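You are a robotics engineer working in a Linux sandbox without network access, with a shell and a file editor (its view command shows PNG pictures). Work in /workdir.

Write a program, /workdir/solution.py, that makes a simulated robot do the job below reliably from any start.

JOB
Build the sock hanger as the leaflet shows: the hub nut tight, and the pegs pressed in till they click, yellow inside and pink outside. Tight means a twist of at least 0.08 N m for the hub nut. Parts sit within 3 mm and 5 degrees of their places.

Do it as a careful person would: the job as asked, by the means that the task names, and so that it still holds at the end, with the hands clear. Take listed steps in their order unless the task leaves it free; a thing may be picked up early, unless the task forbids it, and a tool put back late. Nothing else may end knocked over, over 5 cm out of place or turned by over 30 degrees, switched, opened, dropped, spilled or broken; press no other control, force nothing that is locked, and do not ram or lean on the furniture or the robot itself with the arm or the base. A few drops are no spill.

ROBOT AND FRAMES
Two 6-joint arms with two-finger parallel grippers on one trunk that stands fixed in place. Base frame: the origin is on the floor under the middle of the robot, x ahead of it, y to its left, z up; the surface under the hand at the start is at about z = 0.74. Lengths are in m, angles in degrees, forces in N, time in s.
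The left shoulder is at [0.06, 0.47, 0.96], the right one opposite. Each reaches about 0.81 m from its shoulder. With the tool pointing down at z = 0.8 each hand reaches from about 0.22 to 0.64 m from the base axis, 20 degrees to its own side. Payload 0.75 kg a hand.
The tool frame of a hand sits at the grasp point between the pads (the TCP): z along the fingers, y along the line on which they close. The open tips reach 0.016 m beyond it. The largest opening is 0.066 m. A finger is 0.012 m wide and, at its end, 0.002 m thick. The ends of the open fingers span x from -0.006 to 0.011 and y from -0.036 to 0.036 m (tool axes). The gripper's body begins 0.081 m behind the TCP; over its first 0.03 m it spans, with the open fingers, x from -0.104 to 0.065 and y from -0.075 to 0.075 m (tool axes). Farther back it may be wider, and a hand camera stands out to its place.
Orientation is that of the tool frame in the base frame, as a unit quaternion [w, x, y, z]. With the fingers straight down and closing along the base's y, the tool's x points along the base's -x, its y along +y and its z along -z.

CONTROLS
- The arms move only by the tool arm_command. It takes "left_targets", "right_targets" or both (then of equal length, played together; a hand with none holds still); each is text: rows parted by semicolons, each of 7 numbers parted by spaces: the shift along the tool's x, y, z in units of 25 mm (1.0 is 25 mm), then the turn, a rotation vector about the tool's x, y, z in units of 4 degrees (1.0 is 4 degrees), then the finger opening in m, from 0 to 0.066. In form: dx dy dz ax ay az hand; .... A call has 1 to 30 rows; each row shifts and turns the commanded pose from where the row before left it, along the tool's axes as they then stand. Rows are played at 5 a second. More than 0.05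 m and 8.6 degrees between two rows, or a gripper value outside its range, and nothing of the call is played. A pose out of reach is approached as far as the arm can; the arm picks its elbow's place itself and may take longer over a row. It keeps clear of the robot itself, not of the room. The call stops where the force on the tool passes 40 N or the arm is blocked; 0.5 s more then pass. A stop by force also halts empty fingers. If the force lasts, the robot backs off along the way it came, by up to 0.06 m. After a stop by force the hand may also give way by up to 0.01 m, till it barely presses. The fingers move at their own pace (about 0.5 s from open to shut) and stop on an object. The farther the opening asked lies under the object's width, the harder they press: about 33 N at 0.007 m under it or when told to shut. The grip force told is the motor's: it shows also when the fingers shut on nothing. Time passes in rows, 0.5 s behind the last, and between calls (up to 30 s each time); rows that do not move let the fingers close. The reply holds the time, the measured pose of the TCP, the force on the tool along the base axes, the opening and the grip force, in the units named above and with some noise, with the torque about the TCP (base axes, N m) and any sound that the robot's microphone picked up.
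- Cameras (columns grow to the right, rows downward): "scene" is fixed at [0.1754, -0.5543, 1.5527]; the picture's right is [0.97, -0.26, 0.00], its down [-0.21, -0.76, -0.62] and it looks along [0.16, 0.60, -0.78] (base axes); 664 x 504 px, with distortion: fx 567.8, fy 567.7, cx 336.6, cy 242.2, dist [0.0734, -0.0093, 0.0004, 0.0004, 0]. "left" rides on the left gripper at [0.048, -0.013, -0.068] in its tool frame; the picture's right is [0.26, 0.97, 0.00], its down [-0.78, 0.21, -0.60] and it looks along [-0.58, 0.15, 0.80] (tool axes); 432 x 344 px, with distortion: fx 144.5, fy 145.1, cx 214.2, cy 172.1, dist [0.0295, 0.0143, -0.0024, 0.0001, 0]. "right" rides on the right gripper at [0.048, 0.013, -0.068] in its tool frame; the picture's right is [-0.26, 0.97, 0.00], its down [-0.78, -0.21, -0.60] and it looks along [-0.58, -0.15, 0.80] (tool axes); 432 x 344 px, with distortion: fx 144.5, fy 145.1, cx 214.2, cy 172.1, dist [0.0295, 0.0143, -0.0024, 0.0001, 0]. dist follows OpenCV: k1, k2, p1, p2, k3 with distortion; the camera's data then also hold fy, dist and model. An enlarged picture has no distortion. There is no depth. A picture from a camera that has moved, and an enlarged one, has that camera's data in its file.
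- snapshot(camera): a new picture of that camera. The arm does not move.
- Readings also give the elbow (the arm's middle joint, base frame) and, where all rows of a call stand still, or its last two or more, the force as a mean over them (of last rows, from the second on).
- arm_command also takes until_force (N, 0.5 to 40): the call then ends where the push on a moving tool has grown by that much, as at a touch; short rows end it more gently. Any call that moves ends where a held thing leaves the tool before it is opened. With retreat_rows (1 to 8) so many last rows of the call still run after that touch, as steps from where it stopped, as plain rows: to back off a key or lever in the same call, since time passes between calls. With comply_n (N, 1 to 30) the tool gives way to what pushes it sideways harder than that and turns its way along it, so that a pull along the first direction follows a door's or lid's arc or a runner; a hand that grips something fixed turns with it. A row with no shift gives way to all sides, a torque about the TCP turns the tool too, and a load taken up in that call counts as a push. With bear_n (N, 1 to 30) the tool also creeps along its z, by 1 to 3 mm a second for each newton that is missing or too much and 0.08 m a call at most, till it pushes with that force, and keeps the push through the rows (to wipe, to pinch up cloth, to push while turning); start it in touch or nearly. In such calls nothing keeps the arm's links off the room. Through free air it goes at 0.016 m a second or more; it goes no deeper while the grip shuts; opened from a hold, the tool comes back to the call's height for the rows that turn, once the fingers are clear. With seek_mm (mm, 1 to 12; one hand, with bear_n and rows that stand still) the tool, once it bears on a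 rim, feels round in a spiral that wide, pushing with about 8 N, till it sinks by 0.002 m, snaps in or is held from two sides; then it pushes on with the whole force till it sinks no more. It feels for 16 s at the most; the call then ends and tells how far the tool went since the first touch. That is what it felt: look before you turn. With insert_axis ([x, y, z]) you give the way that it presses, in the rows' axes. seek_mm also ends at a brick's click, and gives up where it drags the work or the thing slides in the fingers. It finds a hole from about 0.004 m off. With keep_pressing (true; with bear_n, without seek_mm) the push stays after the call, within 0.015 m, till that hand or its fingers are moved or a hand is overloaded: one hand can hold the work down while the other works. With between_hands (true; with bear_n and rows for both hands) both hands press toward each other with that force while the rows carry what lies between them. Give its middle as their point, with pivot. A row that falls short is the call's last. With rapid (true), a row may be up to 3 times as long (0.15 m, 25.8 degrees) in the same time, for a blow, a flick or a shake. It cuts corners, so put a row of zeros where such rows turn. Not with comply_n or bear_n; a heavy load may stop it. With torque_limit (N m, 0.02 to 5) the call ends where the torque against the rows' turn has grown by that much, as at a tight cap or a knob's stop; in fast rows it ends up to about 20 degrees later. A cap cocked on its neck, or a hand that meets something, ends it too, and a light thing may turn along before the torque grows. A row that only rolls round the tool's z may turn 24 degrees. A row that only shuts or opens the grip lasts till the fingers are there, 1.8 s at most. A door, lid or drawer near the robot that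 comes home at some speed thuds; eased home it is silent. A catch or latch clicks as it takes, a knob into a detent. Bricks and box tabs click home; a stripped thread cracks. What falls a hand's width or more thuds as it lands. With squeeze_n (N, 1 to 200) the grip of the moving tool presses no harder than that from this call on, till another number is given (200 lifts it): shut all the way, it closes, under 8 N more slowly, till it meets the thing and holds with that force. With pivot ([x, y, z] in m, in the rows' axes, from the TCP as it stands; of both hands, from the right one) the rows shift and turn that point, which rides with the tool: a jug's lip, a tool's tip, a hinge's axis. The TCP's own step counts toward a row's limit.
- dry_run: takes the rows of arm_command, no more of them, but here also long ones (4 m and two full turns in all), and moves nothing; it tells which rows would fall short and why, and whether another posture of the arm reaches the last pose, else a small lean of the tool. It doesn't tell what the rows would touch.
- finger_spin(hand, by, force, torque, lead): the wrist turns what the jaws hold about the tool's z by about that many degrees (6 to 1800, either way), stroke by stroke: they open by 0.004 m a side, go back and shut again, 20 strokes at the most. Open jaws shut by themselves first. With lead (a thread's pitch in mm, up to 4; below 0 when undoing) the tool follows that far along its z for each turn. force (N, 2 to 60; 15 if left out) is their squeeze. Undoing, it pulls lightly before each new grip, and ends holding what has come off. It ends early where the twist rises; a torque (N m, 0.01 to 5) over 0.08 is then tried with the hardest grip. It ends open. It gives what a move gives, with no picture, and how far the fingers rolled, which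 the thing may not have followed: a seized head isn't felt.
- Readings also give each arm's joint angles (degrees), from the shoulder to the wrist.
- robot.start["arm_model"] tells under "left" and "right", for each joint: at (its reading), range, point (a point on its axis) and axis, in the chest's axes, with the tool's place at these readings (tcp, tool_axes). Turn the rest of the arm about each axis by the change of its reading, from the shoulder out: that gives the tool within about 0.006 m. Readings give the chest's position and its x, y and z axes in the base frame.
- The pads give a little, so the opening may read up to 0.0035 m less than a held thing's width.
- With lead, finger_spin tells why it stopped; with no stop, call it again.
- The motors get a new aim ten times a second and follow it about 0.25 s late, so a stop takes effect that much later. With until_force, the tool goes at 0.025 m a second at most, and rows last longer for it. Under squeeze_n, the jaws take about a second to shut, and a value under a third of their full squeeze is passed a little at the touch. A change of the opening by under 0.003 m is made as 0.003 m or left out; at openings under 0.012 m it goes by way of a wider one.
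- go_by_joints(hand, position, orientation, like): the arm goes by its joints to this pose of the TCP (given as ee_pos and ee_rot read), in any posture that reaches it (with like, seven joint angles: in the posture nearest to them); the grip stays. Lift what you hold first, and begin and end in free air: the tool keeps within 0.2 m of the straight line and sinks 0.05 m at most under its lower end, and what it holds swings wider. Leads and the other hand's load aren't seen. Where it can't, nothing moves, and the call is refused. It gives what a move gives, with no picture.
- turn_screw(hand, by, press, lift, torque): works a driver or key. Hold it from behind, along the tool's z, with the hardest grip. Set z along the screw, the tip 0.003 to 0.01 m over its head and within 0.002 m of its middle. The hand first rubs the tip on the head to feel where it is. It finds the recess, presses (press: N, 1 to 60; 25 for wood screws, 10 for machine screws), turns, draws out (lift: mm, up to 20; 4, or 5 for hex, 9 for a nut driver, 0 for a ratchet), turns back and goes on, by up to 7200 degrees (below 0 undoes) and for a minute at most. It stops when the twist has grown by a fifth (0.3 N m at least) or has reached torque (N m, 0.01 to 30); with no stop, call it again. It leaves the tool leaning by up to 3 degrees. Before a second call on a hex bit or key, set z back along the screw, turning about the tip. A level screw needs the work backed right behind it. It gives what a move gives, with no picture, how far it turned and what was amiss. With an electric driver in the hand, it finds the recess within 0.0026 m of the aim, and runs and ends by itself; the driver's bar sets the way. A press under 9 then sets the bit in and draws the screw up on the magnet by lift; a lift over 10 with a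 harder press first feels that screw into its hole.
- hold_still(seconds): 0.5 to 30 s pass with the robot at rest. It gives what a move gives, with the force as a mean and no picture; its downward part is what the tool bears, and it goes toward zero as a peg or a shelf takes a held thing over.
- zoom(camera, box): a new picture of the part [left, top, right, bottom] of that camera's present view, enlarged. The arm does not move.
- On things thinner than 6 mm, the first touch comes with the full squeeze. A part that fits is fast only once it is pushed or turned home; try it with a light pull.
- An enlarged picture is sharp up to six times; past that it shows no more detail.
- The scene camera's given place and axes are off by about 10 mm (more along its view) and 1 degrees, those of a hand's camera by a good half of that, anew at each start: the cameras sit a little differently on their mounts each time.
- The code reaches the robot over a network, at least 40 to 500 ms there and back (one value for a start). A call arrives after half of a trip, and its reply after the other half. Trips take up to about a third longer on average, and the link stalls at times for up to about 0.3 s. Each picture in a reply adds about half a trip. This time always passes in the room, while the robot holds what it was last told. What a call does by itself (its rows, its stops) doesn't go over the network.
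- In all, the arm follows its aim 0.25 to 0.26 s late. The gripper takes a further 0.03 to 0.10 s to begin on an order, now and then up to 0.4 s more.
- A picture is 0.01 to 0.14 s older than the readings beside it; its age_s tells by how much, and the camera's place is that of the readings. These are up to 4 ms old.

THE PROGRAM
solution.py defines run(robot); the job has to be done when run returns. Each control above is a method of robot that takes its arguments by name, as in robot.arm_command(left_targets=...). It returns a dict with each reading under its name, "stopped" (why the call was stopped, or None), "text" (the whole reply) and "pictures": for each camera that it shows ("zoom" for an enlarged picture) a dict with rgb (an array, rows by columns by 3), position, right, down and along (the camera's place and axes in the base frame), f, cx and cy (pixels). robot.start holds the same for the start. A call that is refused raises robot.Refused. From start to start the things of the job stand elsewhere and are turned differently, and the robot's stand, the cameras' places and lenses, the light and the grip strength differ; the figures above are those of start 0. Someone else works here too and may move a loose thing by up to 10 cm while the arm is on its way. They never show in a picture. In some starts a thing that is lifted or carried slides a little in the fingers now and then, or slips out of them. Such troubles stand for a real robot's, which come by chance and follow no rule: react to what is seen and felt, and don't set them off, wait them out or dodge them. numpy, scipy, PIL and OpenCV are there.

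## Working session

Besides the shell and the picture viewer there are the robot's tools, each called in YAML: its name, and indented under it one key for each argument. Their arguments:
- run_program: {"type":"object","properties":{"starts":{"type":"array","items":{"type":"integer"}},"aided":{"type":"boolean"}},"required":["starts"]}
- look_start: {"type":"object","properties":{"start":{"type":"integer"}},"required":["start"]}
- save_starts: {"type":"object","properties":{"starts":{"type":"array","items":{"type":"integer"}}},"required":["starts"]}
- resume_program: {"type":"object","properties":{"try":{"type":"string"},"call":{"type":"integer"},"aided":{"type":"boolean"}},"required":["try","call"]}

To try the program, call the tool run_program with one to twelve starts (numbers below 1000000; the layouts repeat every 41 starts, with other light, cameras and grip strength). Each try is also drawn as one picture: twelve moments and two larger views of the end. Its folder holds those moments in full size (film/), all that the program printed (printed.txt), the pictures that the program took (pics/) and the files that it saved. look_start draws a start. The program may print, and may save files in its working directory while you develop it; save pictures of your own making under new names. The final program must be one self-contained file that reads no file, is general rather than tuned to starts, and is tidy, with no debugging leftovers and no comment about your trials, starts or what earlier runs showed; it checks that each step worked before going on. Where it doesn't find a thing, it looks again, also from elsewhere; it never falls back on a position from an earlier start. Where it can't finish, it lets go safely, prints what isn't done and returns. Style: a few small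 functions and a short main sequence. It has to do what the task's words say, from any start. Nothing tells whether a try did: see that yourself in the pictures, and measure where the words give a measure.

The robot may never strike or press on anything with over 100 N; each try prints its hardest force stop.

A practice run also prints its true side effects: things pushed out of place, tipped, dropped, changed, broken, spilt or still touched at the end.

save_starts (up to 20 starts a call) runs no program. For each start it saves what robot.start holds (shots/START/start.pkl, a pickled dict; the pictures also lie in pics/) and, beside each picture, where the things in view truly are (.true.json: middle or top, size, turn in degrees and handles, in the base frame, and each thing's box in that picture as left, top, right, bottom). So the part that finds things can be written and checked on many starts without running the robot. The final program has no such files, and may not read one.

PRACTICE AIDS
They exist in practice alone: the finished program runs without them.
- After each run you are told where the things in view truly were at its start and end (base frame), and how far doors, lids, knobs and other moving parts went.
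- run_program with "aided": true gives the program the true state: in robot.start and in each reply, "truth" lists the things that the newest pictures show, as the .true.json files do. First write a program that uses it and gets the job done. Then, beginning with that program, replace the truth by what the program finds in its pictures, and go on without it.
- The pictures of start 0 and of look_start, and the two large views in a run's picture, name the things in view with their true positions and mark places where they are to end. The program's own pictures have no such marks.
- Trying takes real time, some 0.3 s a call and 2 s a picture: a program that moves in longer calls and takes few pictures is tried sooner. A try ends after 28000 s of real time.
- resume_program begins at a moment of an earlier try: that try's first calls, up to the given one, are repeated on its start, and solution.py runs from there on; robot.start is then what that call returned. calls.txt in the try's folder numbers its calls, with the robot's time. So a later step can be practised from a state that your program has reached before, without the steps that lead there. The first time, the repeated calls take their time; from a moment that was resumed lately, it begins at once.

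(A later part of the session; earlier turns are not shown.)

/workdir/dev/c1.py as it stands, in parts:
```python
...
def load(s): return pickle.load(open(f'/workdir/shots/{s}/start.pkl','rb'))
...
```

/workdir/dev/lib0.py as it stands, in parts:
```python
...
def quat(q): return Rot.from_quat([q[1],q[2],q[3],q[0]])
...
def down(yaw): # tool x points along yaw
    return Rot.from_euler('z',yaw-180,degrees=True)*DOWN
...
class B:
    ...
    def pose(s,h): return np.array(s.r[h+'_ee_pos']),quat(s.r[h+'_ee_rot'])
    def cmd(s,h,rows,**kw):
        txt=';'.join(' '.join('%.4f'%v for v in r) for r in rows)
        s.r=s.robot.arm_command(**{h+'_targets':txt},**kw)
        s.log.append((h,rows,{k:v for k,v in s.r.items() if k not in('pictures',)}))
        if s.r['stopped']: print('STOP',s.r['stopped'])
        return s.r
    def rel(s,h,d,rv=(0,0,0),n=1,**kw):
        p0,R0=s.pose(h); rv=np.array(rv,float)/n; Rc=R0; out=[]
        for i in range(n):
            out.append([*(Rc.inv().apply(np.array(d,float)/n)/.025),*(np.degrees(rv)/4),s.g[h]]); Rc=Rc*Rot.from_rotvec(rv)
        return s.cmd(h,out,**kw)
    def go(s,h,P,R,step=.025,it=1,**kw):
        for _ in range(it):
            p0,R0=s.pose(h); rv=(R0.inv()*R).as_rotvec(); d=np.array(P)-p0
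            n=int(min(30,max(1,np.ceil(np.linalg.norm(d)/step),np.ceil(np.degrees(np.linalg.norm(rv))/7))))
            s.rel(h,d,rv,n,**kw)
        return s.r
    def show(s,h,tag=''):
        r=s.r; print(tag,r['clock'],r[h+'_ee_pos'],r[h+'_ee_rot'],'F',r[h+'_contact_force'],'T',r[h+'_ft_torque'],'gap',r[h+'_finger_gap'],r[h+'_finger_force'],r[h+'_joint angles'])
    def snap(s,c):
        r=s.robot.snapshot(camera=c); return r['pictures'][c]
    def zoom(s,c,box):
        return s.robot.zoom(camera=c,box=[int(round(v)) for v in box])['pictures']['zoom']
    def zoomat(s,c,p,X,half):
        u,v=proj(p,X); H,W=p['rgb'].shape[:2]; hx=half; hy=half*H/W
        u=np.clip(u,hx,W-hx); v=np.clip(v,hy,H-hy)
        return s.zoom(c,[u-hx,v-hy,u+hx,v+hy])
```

View /workdir/dev/a.png

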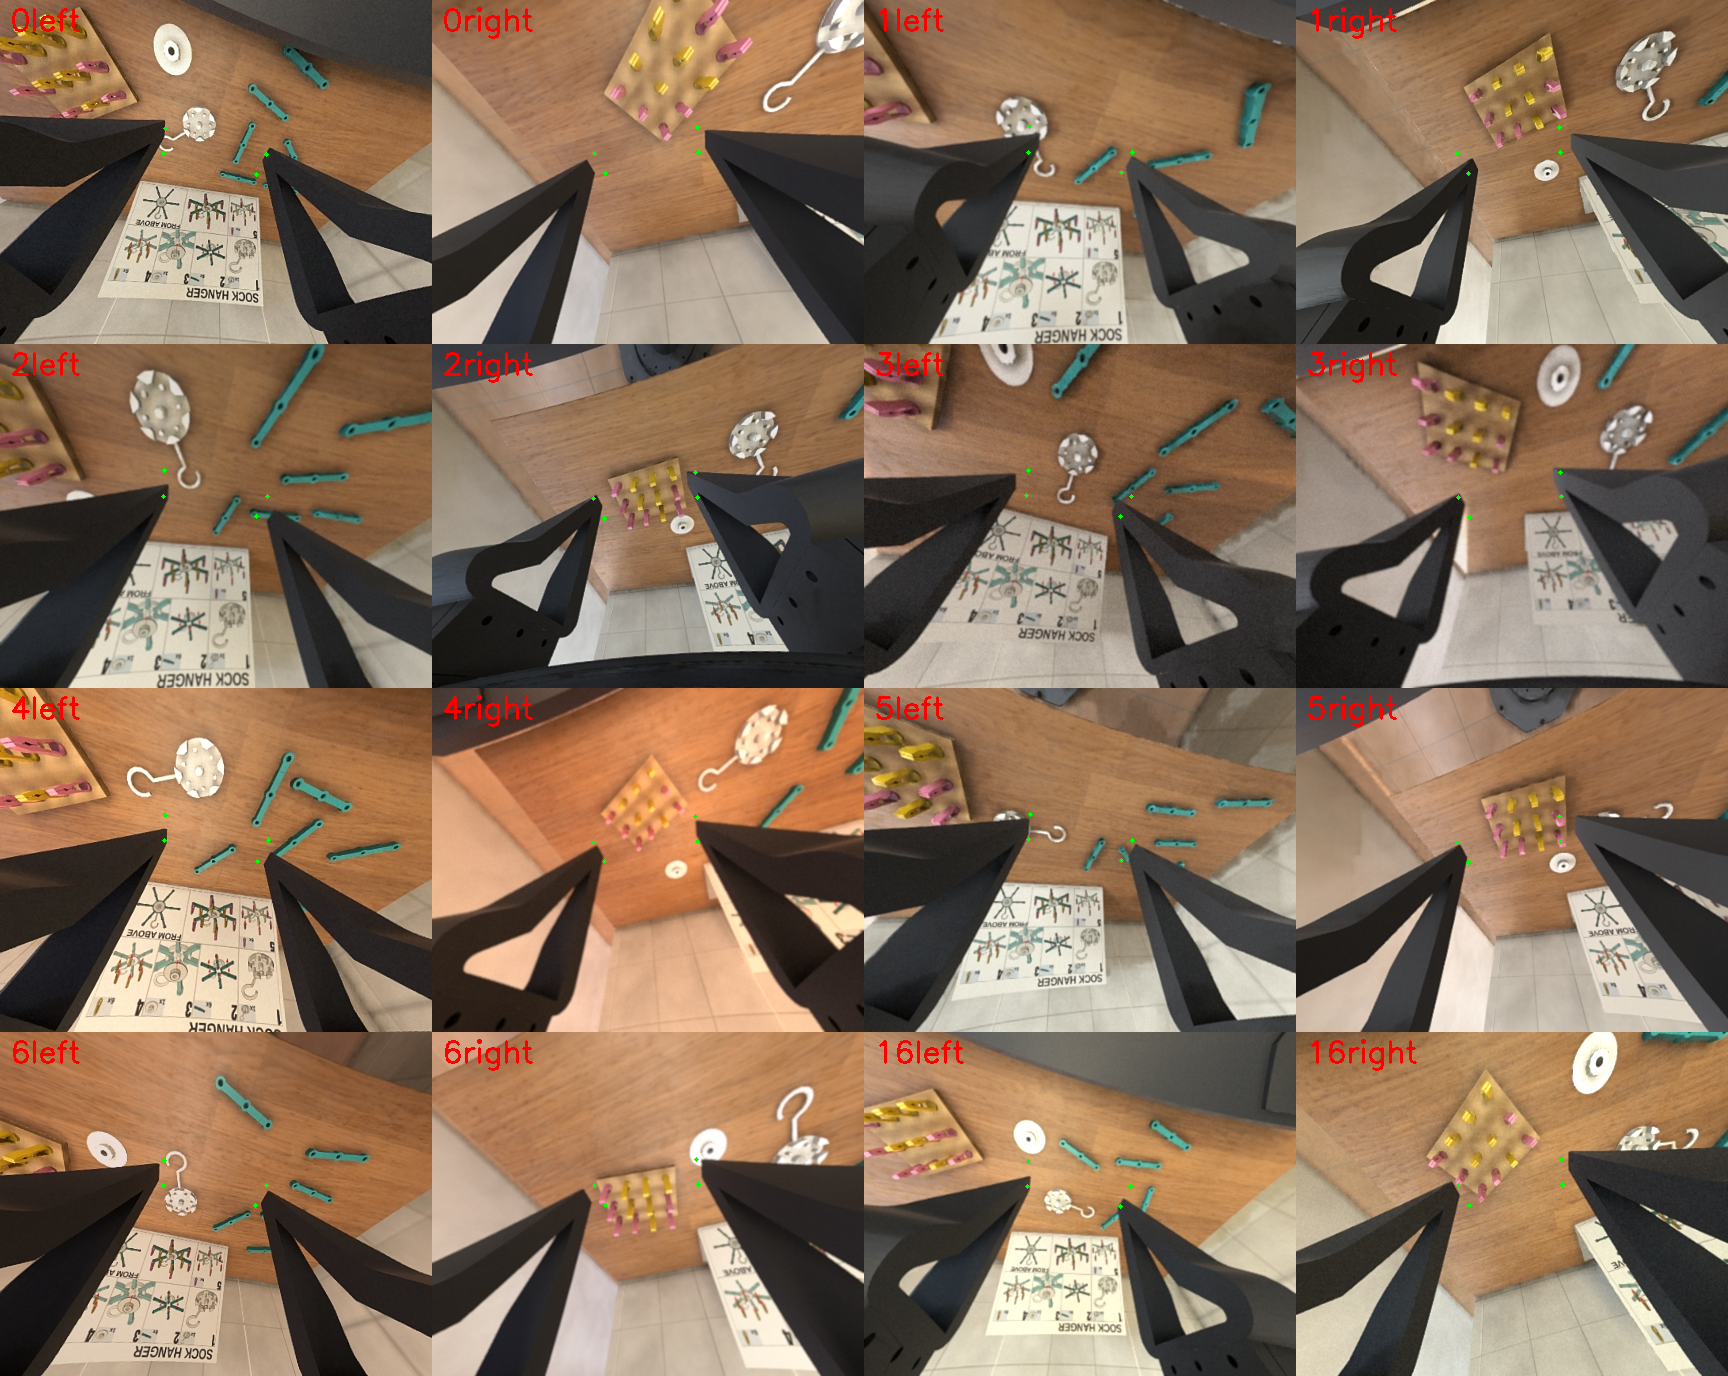

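```bash
cd /workdir; cat >> dev/lib0.py <<'E'
class Kin:
    def __init__(s,start,h):
        m=start['arm_model'][h]; k=[0,1,3,4,5,6]; s.k=k
        s.at=np.radians(m['at'])[k]; s.pt=np.array(m['point'])[k]+start['chest position']; s.ax=np.array(m['axis'])[k]
        s.ax/=np.linalg.norm(s.ax,axis=1)[:,None]
        s.tcp=np.array(m['tcp'])+start['chest position']; s.R=Rot.from_matrix(np.array(m['tool_axes']).T)
        s.rng=np.radians(m['range'])[k]
    def fk(s,q):
        R=np.eye(3); t=np.zeros(3); A=[];P=[]
        for i in range(6):
            A.append(R@s.ax[i]); P.append(R@s.pt[i]+t)
            Ri=cv2.Rodrigues(s.ax[i]*(q[i]-s.at[i]))[0]
            t=t+R@(s.pt[i]-Ri@s.pt[i]); R=R@Ri
        p=R@s.tcp+t; A=np.array(A)
        return p,Rot.from_matrix(R)*s.R,np.vstack([np.cross(A,p-np.array(P)).T,A.T])
    def ik(s,p,R,q):
        q=np.array(q,float)
        for _ in range(20):
            p0,R0,J=s.fk(q); e=np.r_[p-p0,(R*R0.inv()).as_rotvec()]
            if np.abs(e).max()<1e-6: break
            q+=np.linalg.solve(J.T@J+1e-7*np.eye(6),J.T@e)
        return q
E
cat > dev/j1.py <<'E'
exec(open('/workdir/dev/lib0.py').read())
import matplotlib
E
python3 dev/j1.py; cat > dev/j1.py <<'E'
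exec(open('/workdir/dev/lib0.py').read())
st=pickle.load(open('/workdir/shots/16/start.pkl','rb')); log=pickle.load(open('/workdir/runs/005_start16/log.pkl','rb'))
h='left'; K=Kin(st,h); p=K.tcp.copy(); R=K.R
print(p,st['left_ee_pos'])
for i,(hh,rows,r) in enumerate(log):
    if hh!=h: continue
    for row in rows:
        p=p+R.apply(np.array(row[:3])*.025); R=R*Rot.from_rotvec(np.radians(np.array(row[3:6])*4))
    q=np.radians(r[h+'_joint angles'])[K.k]; qc=K.ik(p,R,q); qm=K.ik(np.array(r[h+'_ee_pos']),quat(r[h+'_ee_rot']),q)
    J=K.fk(q)[2]; tau=J.T@np.r_[r[h+'_contact_force'],r[h+'_ft_torque']]
    if i<34 or i>58: print(i,np.degrees(qc-qm).round(2),np.degrees(qm-q).round(2),tau.round(2),((p-r[h+'_ee_pos'])*1000).round(1))
E
python3 dev/j1.py
```

```text
[0.2636 0.1207 1.0733] [0.2635, 0.1207, 1.0734]
0 [-0.13  0.39  0.67 -0.31 -0.53 -0.18] [ 0.07 -0.03  0.07 -0.02 -0.    0.1 ] [-0.08 -1.1  -0.95  0.04 -0.15  0.04] [-0.2  3.  -6.2]
1 [-0.12  0.32  0.68 -0.31 -0.47 -0.17] [ 0.06  0.04 -0.05 -0.02  0.04  0.09] [ 0.21 -1.32 -1.    0.16 -0.04  0.06] [-0.4  3.1 -5.7]
2 [-0.12  0.33  0.63 -0.31 -0.42 -0.17] [ 0.06  0.03  0.01 -0.02 -0.01  0.09] [-0.2  -0.8  -0.29 -0.04  0.21  0.02] [-0.3  3.  -5.5]
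3 [-0.15  0.3   0.63 -0.23 -0.48 -0.23] [ 0.09 -0.04  0.01 -0.11  0.05  0.15] [-0.17 -0.96 -0.87 -0.03 -0.15  0.04] [-0.2  2.8 -5.3]
4 [-0.18  0.26  0.28 -0.41 -0.24 -0.19] [ 0.02 -0.08  0.07  0.07 -0.12  0.01] [ 0.27 -0.35  0.3   0.18  0.46  0.05] [ 1.2  2.5 -3.3]
5 [-0.21  0.32  0.15 -0.32 -0.27 -0.26] [ 0.07 -0.03  0.01 -0.01 -0.03  0.09] [ 0.15 -0.49  0.08  0.11  0.34  0.04] [ 1.7  2.  -3.2]
6 [-0.24  0.28  0.07 -0.32 -0.3  -0.17] [-0.    0.04 -0.1  -0.01  0.08  0.01] [0.02 0.22 1.6  0.08 0.97 0.08] [ 2.3  1.7 -2.5]
7 [-0.3   0.27 -0.08 -0.33 -0.31 -0.34] [ 0.06 -0.03 -0.04 -0.01  0.16  0.08] [-0.31  0.08  1.29 -0.12  0.87  0.04] [ 3.2  1.4 -1.7]
8 [-0.28  0.29 -0.2  -0.42 -0.29 -0.29] [-0.05 -0.03 -0.12  0.08  0.11  0.04] [0.33 0.78 2.05 0.21 1.04 0.05] [ 3.7  1.1 -1.3]
9 [-0.19  0.3  -0.22 -0.42 -0.28 -0.2 ] [-0.03 -0.02  0.01  0.08  0.08 -0.04] [0.26 0.43 2.22 0.19 1.33 0.06] [ 3.3  0.6 -1.3]
10 [-0.12  0.28 -0.12 -0.33 -0.44 -0.17] [ 0.    0.03 -0.09 -0.01  0.11  0.03] [-0.11  0.71  2.17  0.06  1.18  0.11] [ 2.7  0.  -1.6]
11 [-0.18  0.3  -0.34 -0.33 -0.24 -0.23] [-0.03  0.03  0.04 -0.01 -0.02 -0.  ] [0.41 0.88 2.25 0.26 1.2  0.08] [ 3.4  0.  -0.6]
12 [-0.08  0.15 -0.08 -0.33 -0.35 -0.13] [-0.04 -0.04 -0.03 -0.01  0.02 -0.01] [0.22 0.35 1.69 0.13 1.04 0.05] [ 2.2  0.1 -0.8]
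13 [ 0.02  0.01  0.14 -0.33 -0.43 -0.02] [-0.05 -0.03 -0.05 -0.01  0.02 -0.02] [-0.12  0.47  0.52  0.    0.22  0.06] [ 1.1  0.1 -0.8]
14 [ 0.12 -0.13  0.37 -0.33 -0.52  0.07] [ 0.05 -0.   -0.09 -0.01  0.14 -0.02] [-0.08 -0.22 -0.24 -0.04 -0.02  0.02] [ 0.   0.2 -0.8]
15 [ 0.2  -0.24  0.35 -0.33 -0.23  0.15] [ 0.06 -0.02  0.03 -0.01  0.08 -0.01] [-0.05 -0.49 -1.19  0.02 -0.59  0.01] [-1.   0.3  0.1]
16 [ 0.29 -0.34  0.49 -0.33 -0.27  0.25] [-0.04 -0.04 -0.03 -0.01  0.05 -0.01] [-0.23 -0.3  -1.05 -0.12 -0.53 -0.06] [-1.9  0.2  0.2]
17 [ 0.27 -0.43  0.56 -0.24 -0.32  0.19] [-0.01 -0.07  0.   -0.1   0.03  0.14] [-0.22 -0.22 -1.5  -0.11 -0.94 -0.02] [-2.   0.2  0.6]
18 [ 0.35 -0.52  0.62 -0.24 -0.31  0.27] [-0.01 -0.01  0.03 -0.1  -0.06  0.05] [-0.32 -0.26 -1.55 -0.18 -0.91 -0.04] [-2.7  0.   0.9]
19 [ 0.16 -0.62  0.54 -0.24 -0.28  0.19] [ 0.09 -0.02  0.1  -0.09 -0.05  0.03] [-0.26 -0.13 -1.5  -0.13 -0.92 -0.05] [-1.3  0.7  2.1]
20 [ 0.13 -0.73  0.52 -0.25 -0.31  0.17] [ 0.01 -0.03  0.11 -0.09  0.01  0.05] [-0.35  0.02 -1.97 -0.23 -1.38 -0.07] [-0.9  0.6  3. ]
21 [ 0.22 -0.84  0.69 -0.25 -0.38  0.26] [ 0.02 -0.04  0.03 -0.09  0.    0.06] [-0.23 -0.08 -1.96 -0.14 -1.31 -0.07] [-1.8  0.6  3. ]
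22 [ 0.16 -0.95  0.51 -0.25 -0.24  0.2 ] [ 0.07 -0.05 -0.   -0.08  0.    0.1 ] [-0.38 -0.03 -1.92 -0.18 -1.28 -0.04] [-1.   0.4  4.7]
23 [ 0.25 -0.98  0.49 -0.34 -0.28  0.21] [-0.02 -0.04 -0.    0.01 -0.03 -0.01] [ 0.16 -0.05 -1.8   0.06 -1.2  -0.01] [-1.1  0.   5. ]
24 [ 0.2  -0.87  0.32 -0.35 -0.21  0.17] [ 0.02 -0.06  0.16  0.01 -0.07  0.03] [-0.06 -0.34 -2.15 -0.03 -1.28 -0.07] [-0.4 -0.2  5. ]
25 [ 0.16 -0.99  0.43 -0.35 -0.2   0.12] [-0.03 -0.06  0.04  0.02 -0.05  0.07] [-0.05 -0.17 -2.12 -0.08 -1.34 -0.06] [-0.5  0.4  5.3]
26 [ 0.03 -0.86  0.22 -0.35 -0.12 -0.  ] [-0.01 -0.07  0.06  0.02 -0.06  0.1 ] [-0.12  0.2  -1.19 -0.06 -0.86 -0.03] [0.7 0.5 5.4]
27 [-0.1  -0.73  0.04 -0.26 -0.15 -0.17] [ 0.03 -0.08  0.05 -0.07 -0.06  0.17] [ 0.11  0.64 -0.13  0.09 -0.42  0.02] [1.9 0.3 5.3]
28 [-0.18 -0.6  -0.13 -0.26 -0.11 -0.25] [ 0.01  0.    0.03 -0.07 -0.03  0.16] [0.18 0.62 0.41 0.09 0.02 0.03] [2.8 0.2 5.1]
29 [-0.24 -0.44 -0.34 -0.35  0.02 -0.27] [-0.02 -0.04  0.06  0.01 -0.09  0.08] [0.21 1.21 1.33 0.12 0.33 0.06] [3.7 0.3 4.9]
30 [-0.24 -0.32 -0.34 -0.35 -0.1  -0.27] [-0.02 -0.04  0.07  0.11 -0.   -0.01] [0.17 0.72 1.27 0.14 0.55 0.07] [3.9 0.1 4. ]
31 [-0.3  -0.26 -0.34 -0.26 -0.09 -0.37] [ 0.04  0.02 -0.03  0.02  0.06  0.09] [0.27 0.96 1.65 0.2  0.69 0.1 ] [3.9 0.3 3.5]
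32 [-0.3  -0.39 -0.1  -0.25 -0.19 -0.37] [0.05 0.03 0.03 0.02 0.09 0.1 ] [0.46 0.5  0.76 0.26 0.33 0.1 ] [3.3 0.9 3.4]
33 [-0.34 -0.44  0.01 -0.16 -0.18 -0.34] [ 0.1  -0.05  0.11 -0.07  0.01  0.07] [-0.11 -0.25 -0.67  0.03 -0.33  0.09] [2.9 1.4 3.2]
59 [-0.3  -0.45  0.74 -0.24 -0.49 -0.38] [ 0.04  0.   -0.1   0.01  0.06  0.1 ] [-0.43 -0.29 -1.16 -0.17 -0.65  0.03] [ 0.8  3.5 -0.2]
60 [-0.27 -0.49  0.45 -0.25 -0.32 -0.35] [ 0.02 -0.03 -0.    0.01  0.05  0.07] [ 0.17  0.13 -1.4   0.09 -0.96  0.02] [1.4 2.6 1.5]
61 [-0.27 -0.53  0.28 -0.25 -0.11 -0.35] [ 0.02 -0.07  0.09  0.01  0.01  0.07] [-0.19  0.17 -0.58 -0.02 -0.54  0.08] [1.6 2.4 2.6]
62 [-0.26 -0.58  0.18 -0.25  0.05 -0.34] [ 0.01 -0.09 -0.    0.01  0.02  0.06] [-0.21  0.45 -0.53 -0.04 -0.59  0.06] [1.6 2.3 3.5]
63 [-0.26 -0.66  0.09 -0.25 -0.11 -0.34] [ 0.01  0.01 -0.    0.02 -0.06  0.16] [ 0.34  0.55  0.27  0.24 -0.12  0.08] [2.4 1.5 4.5]
64 [-0.2  -0.77  0.09 -0.35 -0.25 -0.24] [0.05 0.04 0.01 0.11 0.04 0.07] [ 0.05  0.82  0.45  0.08 -0.11  0.07] [2.7 1.  5.3]
65 [-0.18 -0.75 -0.09 -0.35 -0.25 -0.22] [ 0.03 -0.05  0.1   0.11  0.01  0.05] [-0.44  1.01  0.75 -0.13 -0.    0.05] [3.3 0.2 6. ]
66 [-0.18 -0.84 -0.12 -0.35 -0.13 -0.22] [ 0.03 -0.04  0.04  0.11  0.05  0.05] [ 0.07  0.78  0.28  0.04 -0.18  0.05] [3.1 0.3 6.8]
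67 [-0.17 -0.9  -0.16 -0.35 -0.18 -0.21] [ 0.02 -0.06 -0.    0.12  0.07  0.04] [-0.47  1.22  0.8  -0.19 -0.05  0.02] [ 3.4 -0.   7.5]
68 [-0.19 -0.83 -0.01 -0.26 -0.33 -0.27] [ 0.04 -0.05  0.03  0.03  0.06  0.09] [-0.28  0.5  -0.48 -0.05 -0.55  0.07] [3.  0.1 6.2]
69 [-0.17 -0.75  0.12 -0.35 -0.29 -0.21] [ 0.01  0.04 -0.01  0.11  0.05  0.03] [-0.12  0.21 -0.67 -0.05 -0.51  0.03] [2.5 0.8 5. ]
70 [-0.2  -0.61  0.15 -0.26 -0.38 -0.28] [ 0.05 -0.02  0.05  0.02 -0.02  0.1 ] [-0.15  0.42 -0.6  -0.01 -0.58  0.06] [2.5 0.8 3.8]
71 [-0.2  -0.53  0.26 -0.25 -0.41 -0.27] [ 0.04 -0.02  0.02  0.02  0.04  0.1 ] [ 0.29  0.16 -0.04  0.2  -0.05  0.07] [2.  1.2 2.7]
72 [-0.21 -0.46  0.34 -0.25 -0.4  -0.29] [ 0.06 -0.01  0.03  0.01  0.07  0.12] [ 0.28 -0.3  -0.78  0.17 -0.35  0.04] [1.7 1.7 1.8]
73 [-0.25 -0.34  0.35 -0.16 -0.3  -0.37] [ 0.1  -0.06  0.1  -0.08 -0.    0.19] [ 0.11 -0.37 -0.65  0.12 -0.24  0.06] [1.3 2.1 0.8]
74 [-0.24 -0.25  0.42 -0.16 -0.45 -0.25] [ 0.09 -0.07  0.02 -0.08 -0.01  0.07] [ 0.4   0.24  0.08  0.24 -0.02  0.09] [ 1.3  2.  -0.2]
75 [-0.12 -0.19  0.51 -0.33 -0.26 -0.06] [-0.03 -0.05  0.03  0.09 -0.06 -0.02] [ 0.57 -0.59 -0.82  0.27 -0.26  0.06] [ 0.2  2.6 -1. ]
76 [-0.15 -0.16  0.64 -0.24 -0.52 -0.12] [-0.   -0.   -0.02  0.    0.03  0.04] [ 0.08 -0.51 -0.78  0.05 -0.28  0.03] [ 0.2  2.5 -1.9]
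77 [-0.12 -0.01  0.47 -0.32 -0.25 -0.16] [-0.04 -0.07  0.03  0.09 -0.01  0.08] [ 0.12 -0.42 -0.89  0.07 -0.39  0.04] [ 0.1  2.6 -2.2]
78 [-0.11  0.09  0.43 -0.32 -0.31 -0.15] [-0.05 -0.1   0.06  0.09 -0.11  0.07] [-0.14 -0.42 -1.01  0.01 -0.49  0.05] [ 0.3  2.3 -2.8]
79 [-0.11  0.12  0.59 -0.32 -0.49 -0.15] [-0.05 -0.04 -0.    0.09  0.01  0.07] [-0.38 -0.42 -0.41 -0.07 -0.03  0.1 ] [ 0.1  2.5 -3.7]
80 [-0.14  0.19  0.57 -0.23 -0.31 -0.22] [ 0.08 -0.04  0.1  -0.01 -0.14  0.14] [ 0.02 -0.75 -1.07  0.07 -0.36  0.05] [-0.4  2.9 -4.2]
81 [-0.09  0.28  0.51 -0.32 -0.26 -0.14] [ 0.03 -0.06  0.05  0.08 -0.06  0.05] [ 0.08 -1.17 -1.05  0.04 -0.17  0.  ] [-0.4  2.8 -4.6]
82 [-0.09  0.21  0.36 -0.32 -0.04 -0.14] [ 0.03 -0.07  0.1   0.08 -0.1   0.05] [ 0.15 -0.49 -0.47  0.13 -0.17  0.06] [-0.3  2.7 -3.4]
83 [-0.09  0.07  0.33 -0.32 -0.18 -0.13] [ 0.03  0.01  0.05  0.09 -0.    0.05] [ 0.33 -0.15  0.56  0.14  0.4  -0.  ] [ 0.3  2.1 -2.1]
84 [-0.1   0.04  0.14 -0.32  0.03 -0.14] [ 0.04 -0.15  0.16  0.09 -0.15  0.06] [ 0.31 -0.05 -0.18  0.17 -0.15  0.05] [ 0.6  1.9 -1. ]
85 [-0.08 -0.12  0.22 -0.33 -0.22 -0.12] [ 0.02 -0.07 -0.01  0.1   0.16  0.04] [ 0.36 -0.23  0.19  0.2   0.17  0.05] [ 0.9  1.4 -0.2]
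86 [-0.11 -0.16  0.08 -0.24 -0.11 -0.18] [ 0.05 -0.1   0.04  0.01  0.02  0.11] [0.11 0.58 0.83 0.08 0.29 0.03] [1.2 1.  0.8]
87 [-0.1  -0.27 -0.02 -0.25 -0.23 -0.17] [ 0.04 -0.07  0.05  0.01  0.    0.09] [-0.2   0.27  1.04 -0.12  0.57  0.04] [1.9 0.2 2.1]
88 [-0.27  0.17 -0.37 -0.36 -0.18 -0.35] [-0.02  0.    0.04  0.01 -0.07 -0.02] [0.16 0.93 2.76 0.14 2.12 0.07] [4.1 1.6 0.3]
89 [-0.21  0.19 -0.29 -0.54 -0.15 -0.13] [ 0.01 -0.16  0.19  0.01 -0.15 -0.11] [0.19 1.   2.31 0.07 1.75 0.04] [ 3.6  2.  -0.4]
90 [-0.2  -0.01  0.97 -0.52 -0.63  0.03] [ 0.03 -0.13  0.17 -0.11 -0.08 -0.03] [-0.52 -1.41 -1.09 -0.14 -0.31 -0.03] [ 0.2  4.6 -4.7]
91 [-0.14 -0.35  0.73 -0.32 -0.36  0.15] [ 0.01 -0.01 -0.09  0.03  0.04 -0.  ] [ 0.43 -1.22 -1.52  0.18 -0.79 -0.04] [ 0.3  2.8 -0.2]
92 [-0.07 -1.66 -0.31 -0.24  0.13  0.16] [ 0.03 -0.07  0.14 -0.14 -0.07  0.09] [ 0.19  1.64  0.88  0.02 -0.01 -0.05] [ 4.4 -1.8 17.6]
93 [ 0.23 -0.92  0.48 -0.27 -0.26  0.55] [-0.03 -0.08  0.03  0.02  0.05  0.03] [ 0.09  0.02 -1.92 -0.04 -1.24 -0.07] [-1.1 -0.2  4.6]
94 [-0.1   0.35  0.7   0.01 -0.35 -0.26] [-0.02 -0.08  0.1  -0.05 -0.04  0.01] [-0.44 -0.73 -0.47 -0.2  -0.03 -0.05] [-2.3  4.1 -5.3]
95 [-0.35  0.15  0.9  -0.16 -0.37 -0.14] [ 0.02 -0.06  0.03  0.01 -0.09  0.07] [ 0.13 -1.11 -1.02  0.07 -0.23  0.04] [-1.2  6.2 -4.5]
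96 [-0.24 -0.45 -0.21 -0.46  0.57 -0.31] [ 0.01 -0.11  0.09  0.03 -0.1  -0.08] [ 0.25  0.41 -0.77  0.14 -0.77  0.05] [1.4 2.7 3.7]Traceback (most recent call last):
  File "/workdir/dev/j1.py", line 2, in <module>
    import matplotlib
ModuleNotFoundError: No module named 'matplotlib'
```

```bash
cd /workdir; cat > dev/e2.py <<'E'
def ground(p,u,v,z):
    d=p['along']+p['right']*(u-p['cx'])/p['f']+p['down']*(v-p['cy'])/p['f']
    return p['position']+d*(z-p['position'][2])/d[2]
def run(robot):
    b=B(robot); S={}
    nut=ground(robot.start['pictures']['scene'],319,292,.755); print(nut)
    def look(h,name,X,yaw,back,z,half,tilt=0):
        R=down(yaw)*Rot.from_euler('y',tilt,degrees=True)
        P=np.array([X[0]+back*np.cos(np.radians(yaw)),X[1]+back*np.sin(np.radians(yaw)),z])
        b.go(h,P,R,it=2); p=b.snap(h); z=b.zoomat(h,p,X,half); S[name]=(p,z,dict(b.r)); b.show(h,name)
    h='left'
    b.go(h,[0.40,0.26,0.86],down(180))
    for g in(.066,.04,.02,0.0):
        b.g[h]=g; b.rel(h,[0,0,0],n=4); b.show(h,'gap')
        S['fl%d'%(g*1000)]=(None,b.zoom(h,[140,95,300,222]),dict(b.r))
    b.g[h]=.066
    hub=np.array([0.483,0.108,0.752])
    look(h,'hub1',hub,180,-0.02,0.80,100)
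    look(h,'hub2',hub,120,0.07,0.79,65)
    look(h,'hub3',hub,150,0.12,0.77,55)
    b.rel(h,[0,0,.05],n=2)
    arm=np.array([0.309,0.311,0.75])
    look(h,'arm1',arm,95,0.0,0.80,130)
    look(h,'arm2',arm,5,0.0,0.80,110)
    look(h,'arm3',arm,5,0.08,0.77,85)
    b.rel(h,[0,0,.04],n=2)
    look(h,'arm4',arm,-85,-0.01,0.785,140)
    b.go(h,[0.321,0.35,0.95],down(0))
    h='right'
    b.go(h,[0.45,-0.45,0.90],down(180))
    for g in(.066,.04,.02,0.0):
        b.g[h]=g; b.rel(h,[0,0,0],n=4); b.show(h,'gap')
        S['fr%d'%(g*1000)]=(None,b.zoom(h,[130,95,290,222]),dict(b.r))
    b.g[h]=.066
    peg=np.array([0.443,-0.256,0.79])
    look(h,'peg1',peg,28,0.0,0.85,60)
    look(h,'peg2',peg,28,0.07,0.79,60)
    b.rel(h,[0,0,.08],n=3)
    look(h,'peg3',peg,-62,0.0,0.85,60)
    peg=np.array([0.399,-0.28,0.79])
    b.rel(h,[0,0,.03],n=3)
    peg=np.array([0.355,-0.303,0.79])
    look(h,'peg4',peg,-62,0.0,0.85,60)
    look(h,'peg5',peg,-62,0.08,0.79,55)
    b.rel(h,[0,0,.1],n=4)
    b.go(h,[nut[0],nut[1],0.89],down(20))
    look(h,'nut1',nut,20,-0.03,0.80,90)
    look(h,'nut2',nut,20,0.09,0.77,55)
    pickle.dump(S,open('S.pkl','wb'))
E
cat dev/lib0.py dev/e2.py > solution.py
cat > dev/view.py <<'E'
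import sys,pickle,cv2,numpy as np
def sheet(ims,path,cols=3,scale=1.5,names=None):
    out=[]
    for k,i in enumerate(ims):
        i=cv2.resize(np.ascontiguousarray(i),(int(432*scale),int(344*scale)),interpolation=cv2.INTER_CUBIC)
        if names: cv2.putText(i,str(names[k]),(5,20),0,.6,(0,0,255),2)
        out.append(i)
    while len(out)%cols: out.append(np.zeros_like(out[0]))
    cv2.imwrite(path,np.vstack([np.hstack(out[i:i+cols]) for i in range(0,len(out),cols)])[:,:,::-1])
E
```

```text
(no output)
```

run_program:
  starts: [16]
  aided: true

```text
start 16: the program ran to its end; ended at 100 s after 81 calls; force stops 0; side effects: none; picture: runs/006_start16/film.png
truly, at the start (base frame, m): hanger hub middle [0.494, 0.154, 0.755], turned -13.0 degrees; hanger arm middle [0.23, 0.358, 0.748], turned -106.0 degrees; hanger arm middle [0.309, 0.311, 0.748], turned -85.0 degrees; hanger arm middle [0.432, 0.396, 0.748], turned 10.0 degrees; hanger arm middle [0.513, 0.315, 0.748], turned -26.0 degrees; hanger arm middle [0.6, 0.45, 0.748], turned -16.0 degrees; hanger arm middle [0.321, 0.147, 0.748], turned -113.0 degrees; yellow hanger peg middle [0.4, -0.175, 0.783], turned 28.0 degrees; pink hanger peg middle [0.443, -0.256, 0.783], turned 28.0 degrees; yellow hanger peg middle [0.312, -0.222, 0.783], turned 28.0 degrees; pink hanger peg middle [0.355, -0.303, 0.783], turned 28.0 degrees; yellow hanger peg middle [0.333, -0.263, 0.783], turned 28.0 degrees; pink hanger peg middle [0.334, -0.158, 0.783], turned 28.0 degrees; yellow hanger peg middle [0.378, -0.239, 0.783], turned 28.0 degrees; pink hanger peg middle [0.399, -0.28, 0.783], turned 28.0 degrees; yellow hanger peg middle [0.29, -0.181, 0.783], turned 28.0 degrees
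truly, at the end (base frame, m): hanger hub middle [0.483, 0.066, 0.755], turned -13.0 degrees; hanger arm middle [0.23, 0.358, 0.748], turned -106.0 degrees; hanger arm middle [0.309, 0.311, 0.748], turned -85.0 degrees; hanger arm middle [0.432, 0.396, 0.748], turned 10.0 degrees; hanger arm middle [0.513, 0.315, 0.748], turned -26.0 degrees; hanger arm middle [0.6, 0.45, 0.748], turned -16.0 degrees; hanger arm middle [0.321, 0.147, 0.748], turned -113.0 degrees; yellow hanger peg middle [0.4, -0.175, 0.783], turned 28.0 degrees; pink hanger peg middle [0.443, -0.256, 0.783], turned 28.0 degrees; yellow hanger peg middle [0.312, -0.222, 0.783], turned 28.0 degrees; pink hanger peg middle [0.355, -0.303, 0.783], turned 28.0 degrees; yellow hanger peg middle [0.333, -0.263, 0.783], turned 28.0 degrees; pink hanger peg middle [0.334, -0.158, 0.783], turned 28.0 degrees; yellow hanger peg middle [0.378, -0.239, 0.783], turned 28.0 degrees; pink hanger peg middle [0.399, -0.28, 0.783], turned 28.0 degrees; yellow hanger peg middle [0.29, -0.181, 0.783], turned 28.0 degrees
gap 0.0661 0.1 [43.4, 34.4, 0.0, 98.2, -0.2, 47.4, 13.3]
arm1 32.6 [0.3113, 0.31, 0.8033] [0.007, 0.676, 0.737, 0.001] F [1.5, -0.7, -0.6] T [0.01, 0.02, -0.03] gap 0.0661 0.0 [32.5, 11.0, 0.0, 132.2, -0.1, 36.1, -52.5]
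arm2 38.5 [0.3074, 0.3129, 0.799] [-0.002, 0.999, 0.044, -0.003] F [-1.3, 1.2, 1.7] T [0.03, 0.06, 0.07] gap 0.0661 0.1 [32.5, 11.6, 0.0, 132.6, -0.1, 36.2, -142.6]
arm3 42.7 [0.3879, 0.3171, 0.7693] [0.003, 0.999, 0.045, -0.003] F [-3.0, 0.0, -0.1] T [0.05, 0.06, 0.02] gap 0.0661 0.2 [24.8, 24.8, 0.0, 117.8, 0.6, 37.6, -150.7]
arm4 48.3 [0.3649, 0.3174, 0.801] [-0.006, 0.981, -0.196, 0.003] F [4.2, -3.0, -3.3] T [0.02, 0.05, 0.2] gap 0.0661 0.1 [27.1, 17.2, 0.0, 122.4, -1.3, 40.2, -174.6]
gap 57.1 [0.4492, -0.4458, 0.9001] [-0.001, 0.0, 1.0, 0.006] F [-0.2, 0.7, 0.2] T [-0.06, 0.02, -0.06] gap 0.0661 0.1 [3.2, 12.8, 0.0, 104.9, 0.8, 62.3, 2.8]
gap 59.6 [0.4492, -0.4462, 0.8999] [-0.001, 0.0, 1.0, 0.006] F [-2.2, 0.9, 1.9] T [0.05, 0.08, -0.07] gap 0.0399 0.1 [3.2, 12.9, 0.0, 104.9, 0.7, 62.3, 2.8]
gap 62.2 [0.4492, -0.4456, 0.8998] [-0.001, -0.001, 1.0, 0.008] F [-0.8, 0.6, 0.3] T [-0.06, 0.09, -0.04] gap 0.0199 0.0 [3.1, 12.9, 0.0, 104.9, 1.0, 62.3, 2.5]
gap 64.8 [0.4493, -0.446, 0.8997] [-0.001, -0.001, 1.0, 0.007] F [-2.0, 0.3, 0.6] T [0.02, 0.02, -0.06] gap 0.0 23.2 [3.1, 12.9, 0.0, 104.9, 1.0, 62.3, 2.5]
peg1 71.8 [0.4454, -0.2685, 0.8491] [-0.004, 0.962, 0.275, -0.003] F [-4.9, -3.1, 0.4] T [-0.02, -0.04, 0.08] gap 0.0661 0.0 [27.4, 24.9, 0.0, 96.8, 0.5, 58.4, 175.1]
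peg2 75.4 [0.4688, -0.2538, 0.8273] [-0.009, 0.963, 0.271, -0.005] F [-5.0, -2.8, 1.5] T [-0.06, 0.0, 0.02] gap 0.0661 0.1 [27.3, 31.7, 0.0, 89.9, 1.4, 58.8, 175.2]
peg3 80.5 [0.4658, -0.2528, 0.8977] [-0.01, 0.962, 0.273, -0.015] F [-0.3, 0.2, -3.3] T [-0.01, -0.1, 0.05] gap 0.0661 0.0 [27.5, 25.9, 0.0, 84.9, 1.6, 70.6, 175.2]
peg4 85.6 [0.4677, -0.254, 0.9288] [-0.018, 0.963, 0.268, -0.011] F [6.3, 3.0, -0.7] T [-0.08, 0.03, 0.12] gap 0.0661 0.1 [27.0, 23.8, 0.0, 82.1, 2.3, 74.9, 175.2]
peg5 89.2 [0.4675, -0.2589, 0.9269] [-0.024, 0.966, 0.259, -0.01] F [4.5, 3.1, -1.9] T [0.01, -0.07, 0.0] gap 0.0661 0.1 [26.1, 23.3, 0.0, 83.3, 3.1, 74.0, 175.3]
nut1 95.5 [0.4663, -0.2606, 1.0217] [-0.027, 0.964, 0.263, -0.011] F [7.4, 2.4, 2.8] T [-0.06, 0.02, 0.04] gap 0.0661 0.1 [25.8, 20.1, 0.0, 69.9, 3.3, 90.6, 175.3]
nut2 98.9 [0.4658, -0.2568, 1.0158] [-0.03, 0.964, 0.265, -0.008] F [7.6, 2.2, 1.4] T [-0.07, 0.07, -0.01] gap 0.0661 0.1 [26.2, 20.1, 0.0, 71.1, 3.6, 89.0, 175.3]
```

```bash
cd /workdir; cat > dev/v.py <<'E'
exec(open('/workdir/dev/view.py').read())
S=pickle.load(open('/workdir/runs/006_start16/S.pkl','rb'))
n=['fl66','fl40','fl20','fl0','fr66','fr40','fr20','fr0']
sheet([S[k][1]['rgb'] for k in n],'/workdir/dev/a.png',4,1,n)
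n=['hub1','hub2','hub3','arm1','arm2','arm3']
sheet([S[k][1]['rgb'] for k in n],'/workdir/dev/b.png',3,1.3,n)
E
python3 dev/v.py
```

```text
(no output)
```

View /workdir/dev/a.png

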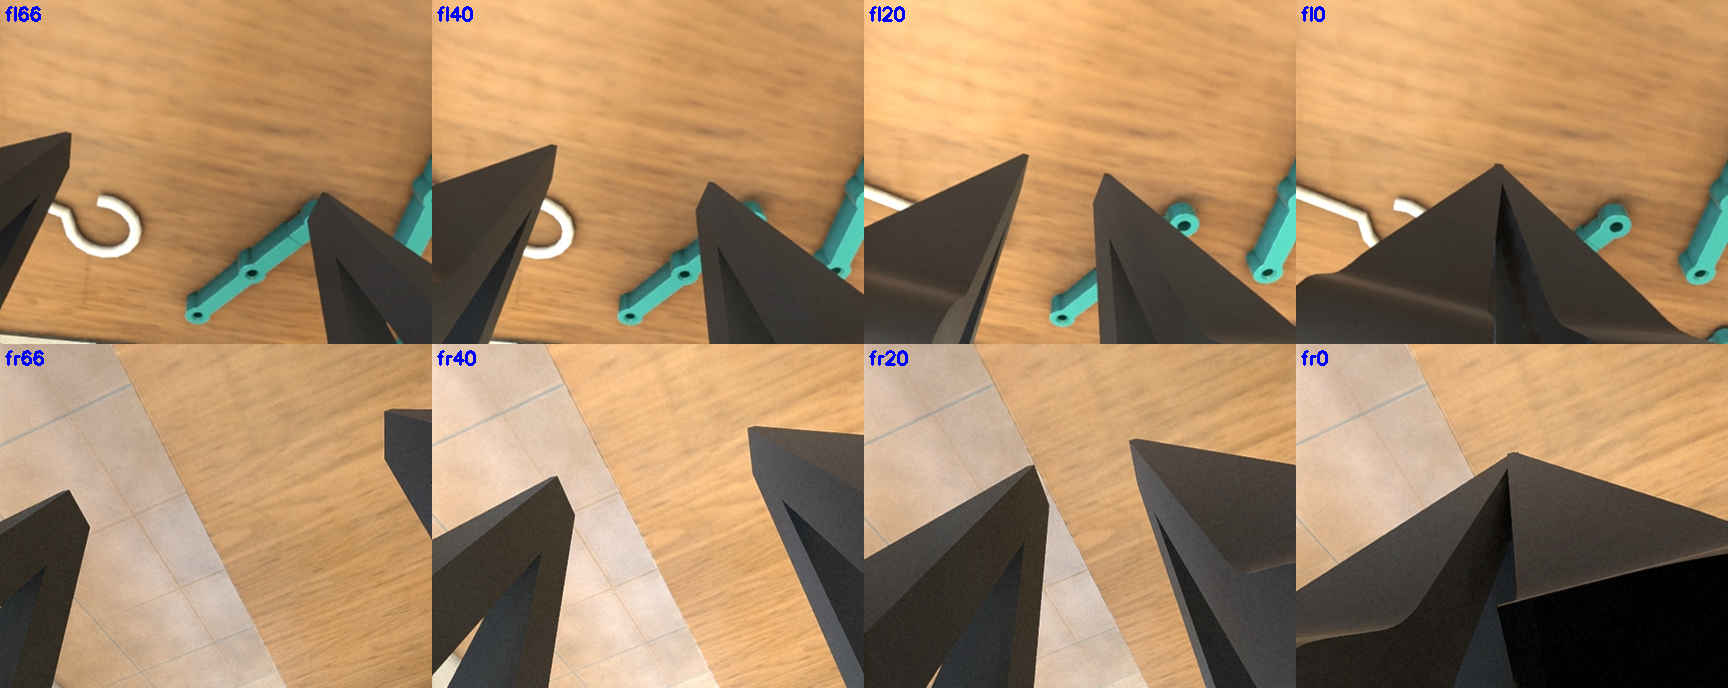

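View /workdir/dev/b.png

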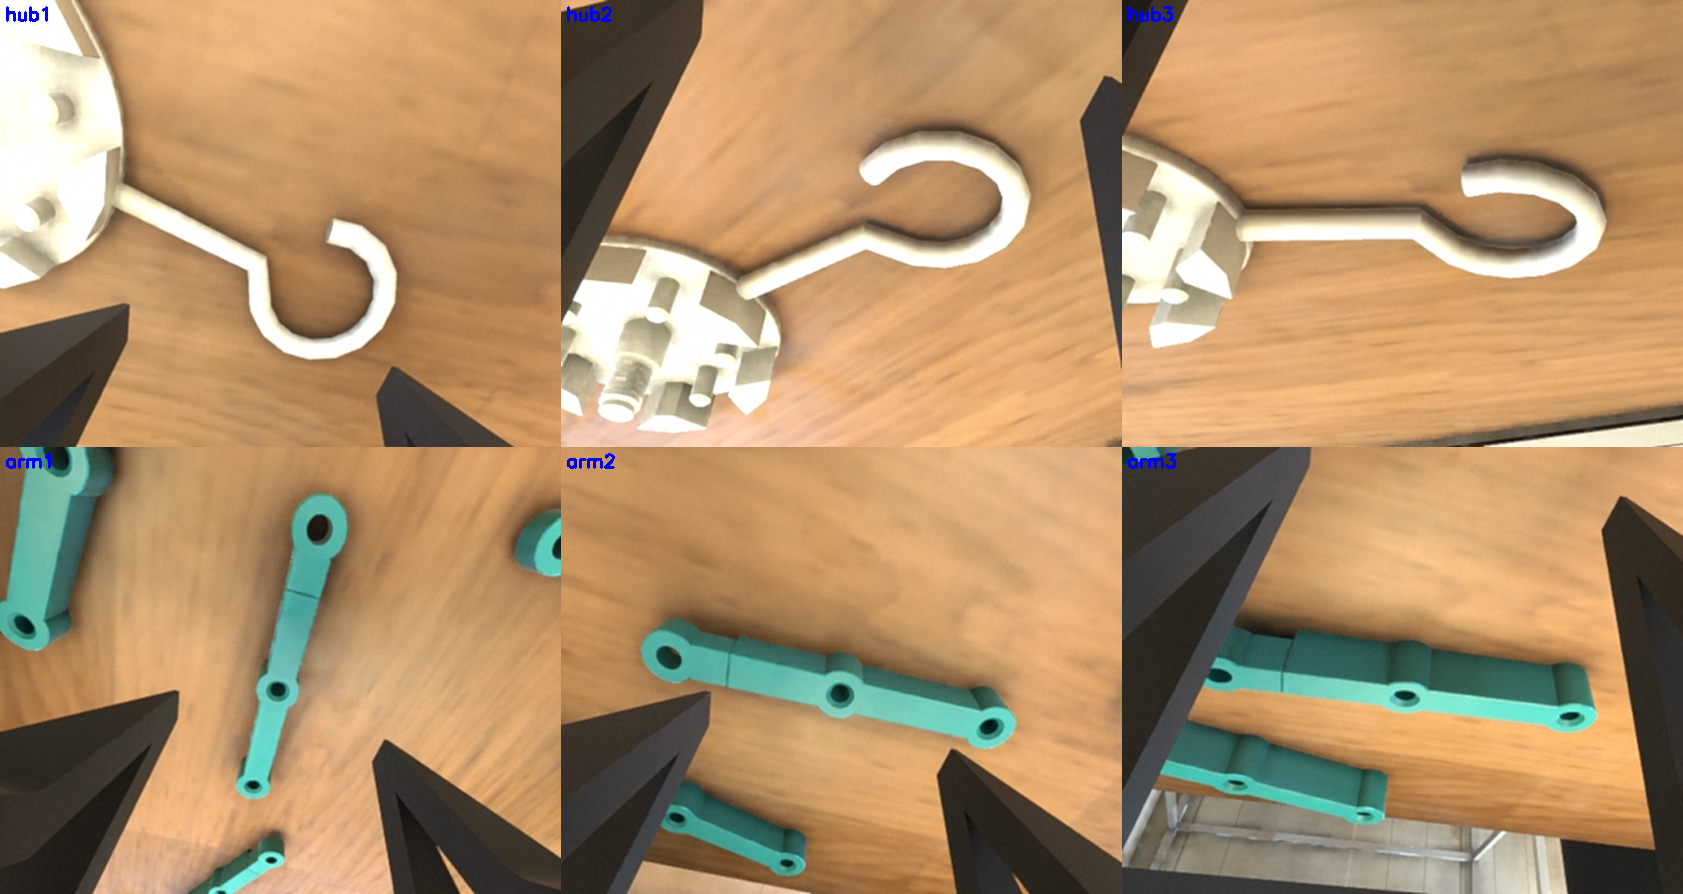

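```bash
cd /workdir; cat >> dev/lib0.py <<'E'
def wrap(a): return (a+180)%360-180
SH={'left':np.array([.06,.47]),'right':np.array([.06,-.47])}
def azim(h,p): return np.degrees(np.arctan2(*(np.array(p[:2])-SH[h])[::-1]))
def split(R):
    z=R.apply([0,0,-1.]); ax=np.cross([0,0,1.],z); n=np.linalg.norm(ax)
    lean=ax/max(n,1e-9)*np.arctan2(n,z[2]); x=(Rot.from_rotvec(-lean)*R).apply([1.,0,0])
    return np.degrees(np.arctan2(x[1],x[0])),lean
def go2(s,h,P,R,step=.03,it=1,**kw):
    for _ in range(it):
        p0,R0=s.pose(h); P=np.array(P,float); y0,l0=split(R0); y1,l1=split(R)
        a0,a1=azim(h,p0),azim(h,P); r0=wrap(y0-a0-180); r1=np.clip(wrap(y1-a1-180),-172,172)
        dy=r1+a1-r0-a0
        n=int(max(1,np.ceil(np.linalg.norm(P-p0)/step),np.ceil((abs(dy)+np.degrees(np.linalg.norm(l1-l0)))/8)))
        rows=[];pc,Rc=p0,R0
        for t in np.arange(1,n+1)/n:
            p=p0+t*(P-p0); Rn=Rot.from_rotvec(l0+t*(l1-l0))*down(y0+t*dy)
            rows.append([*(Rc.inv().apply(p-pc)/.025),*(np.degrees((Rc.inv()*Rn).as_rotvec())/4),s.g[h]]); pc,Rc=p,Rn
        for i in range(0,n,30): s.cmd(h,rows[i:i+30],**kw)
    return s.r
B.go=go2
def ground(p,u,v,z):
    d=p['along']+p['right']*(u-p['cx'])/p['f']+p['down']*(v-p['cy'])/p['f']
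    return p['position']+d*(z-p['position'][2])/d[2]
E
cat > dev/e3.py <<'E'
def run(robot):
    b=B(robot); S={}
    nut=ground(robot.start['pictures']['scene'],319,292,.755); print(nut)
    def look(h,name,X,yaw,back,z,half,tilt=0):
        R=down(yaw)*Rot.from_euler('y',tilt,degrees=True)
        P=np.array([X[0]+back*np.cos(np.radians(yaw)),X[1]+back*np.sin(np.radians(yaw)),z])
        b.go(h,P,R,it=2); p=b.snap(h); z=b.zoomat(h,p,X,half); S[name]=(p,z,dict(b.r)); b.show(h,name)
    b.go('left',[0.321,0.35,0.95],down(180))
    h='right'
    b.go(h,[0.45,-0.3,0.90],down(180))
    K=Kin(robot.start,h)
    for j in (0,3,4,2):
        q=np.radians(b.r[h+'_joint angles'])[K.k]; J=K.fk(q)[2]; out=[]
        for i in range(26):
            st=np.radians(.5 if i==0 else .03); p0,R0=b.pose(h)
            b.rel(h,J[:3,j]*st,R0.inv().apply(J[3:,j]*st))
            out.append(np.degrees((b.pose(h)[0]-p0)@J[:3,j]/(J[:3,j]@J[:3,j])))
        print('J',j,np.round(out,2))
    peg=np.array([0.443,-0.256,0.79])
    b.rel(h,[0,0,.02],n=3)
    look(h,'peg1',peg,50,0.0,0.85,60)
    b.rel(h,[0,0,.03],n=3)
    peg=np.array([0.355,-0.303,0.79])
    look(h,'peg4',peg,-62,0.0,0.85,60)
    b.go(h,[peg[0]+.08*np.cos(np.radians(-62)),peg[1]+.08*np.sin(np.radians(-62)),.85],down(-62))
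    look(h,'peg5',peg,-62,0.08,0.79,55)
    b.rel(h,[0,0,.1],n=4)
    b.go(h,[peg[0]+.08*np.cos(np.radians(208)),peg[1]+.08*np.sin(np.radians(208)),.88],down(208))
    look(h,'peg6',peg,208,0.08,0.80,55)
    b.rel(h,[0,0,.1],n=4)
    b.go(h,[nut[0],nut[1],0.89],down(0))
    look(h,'nut1',nut,0,-0.03,0.80,90)
    look(h,'nut2',nut,0,0.09,0.77,55)
    b.rel(h,[0,0,.1],n=4)
    b.go(h,[0.35,-0.4,0.95],down(180))
    h='left'
    hub=np.array([t['centre'] for t in robot.snapshot(camera='scene')['truth'] if 'hub' in t['name']][0])-[.011,.046,0]
    look(h,'hub1',hub,180,-0.02,0.80,100)
    look(h,'hub2',hub,120,0.07,0.79,65)
    look(h,'hub3',hub,150,0.12,0.77,55)
    pickle.dump(S,open('S.pkl','wb'))
E
cat dev/lib0.py dev/e3.py > solution.py
```

```text
(no output)
```

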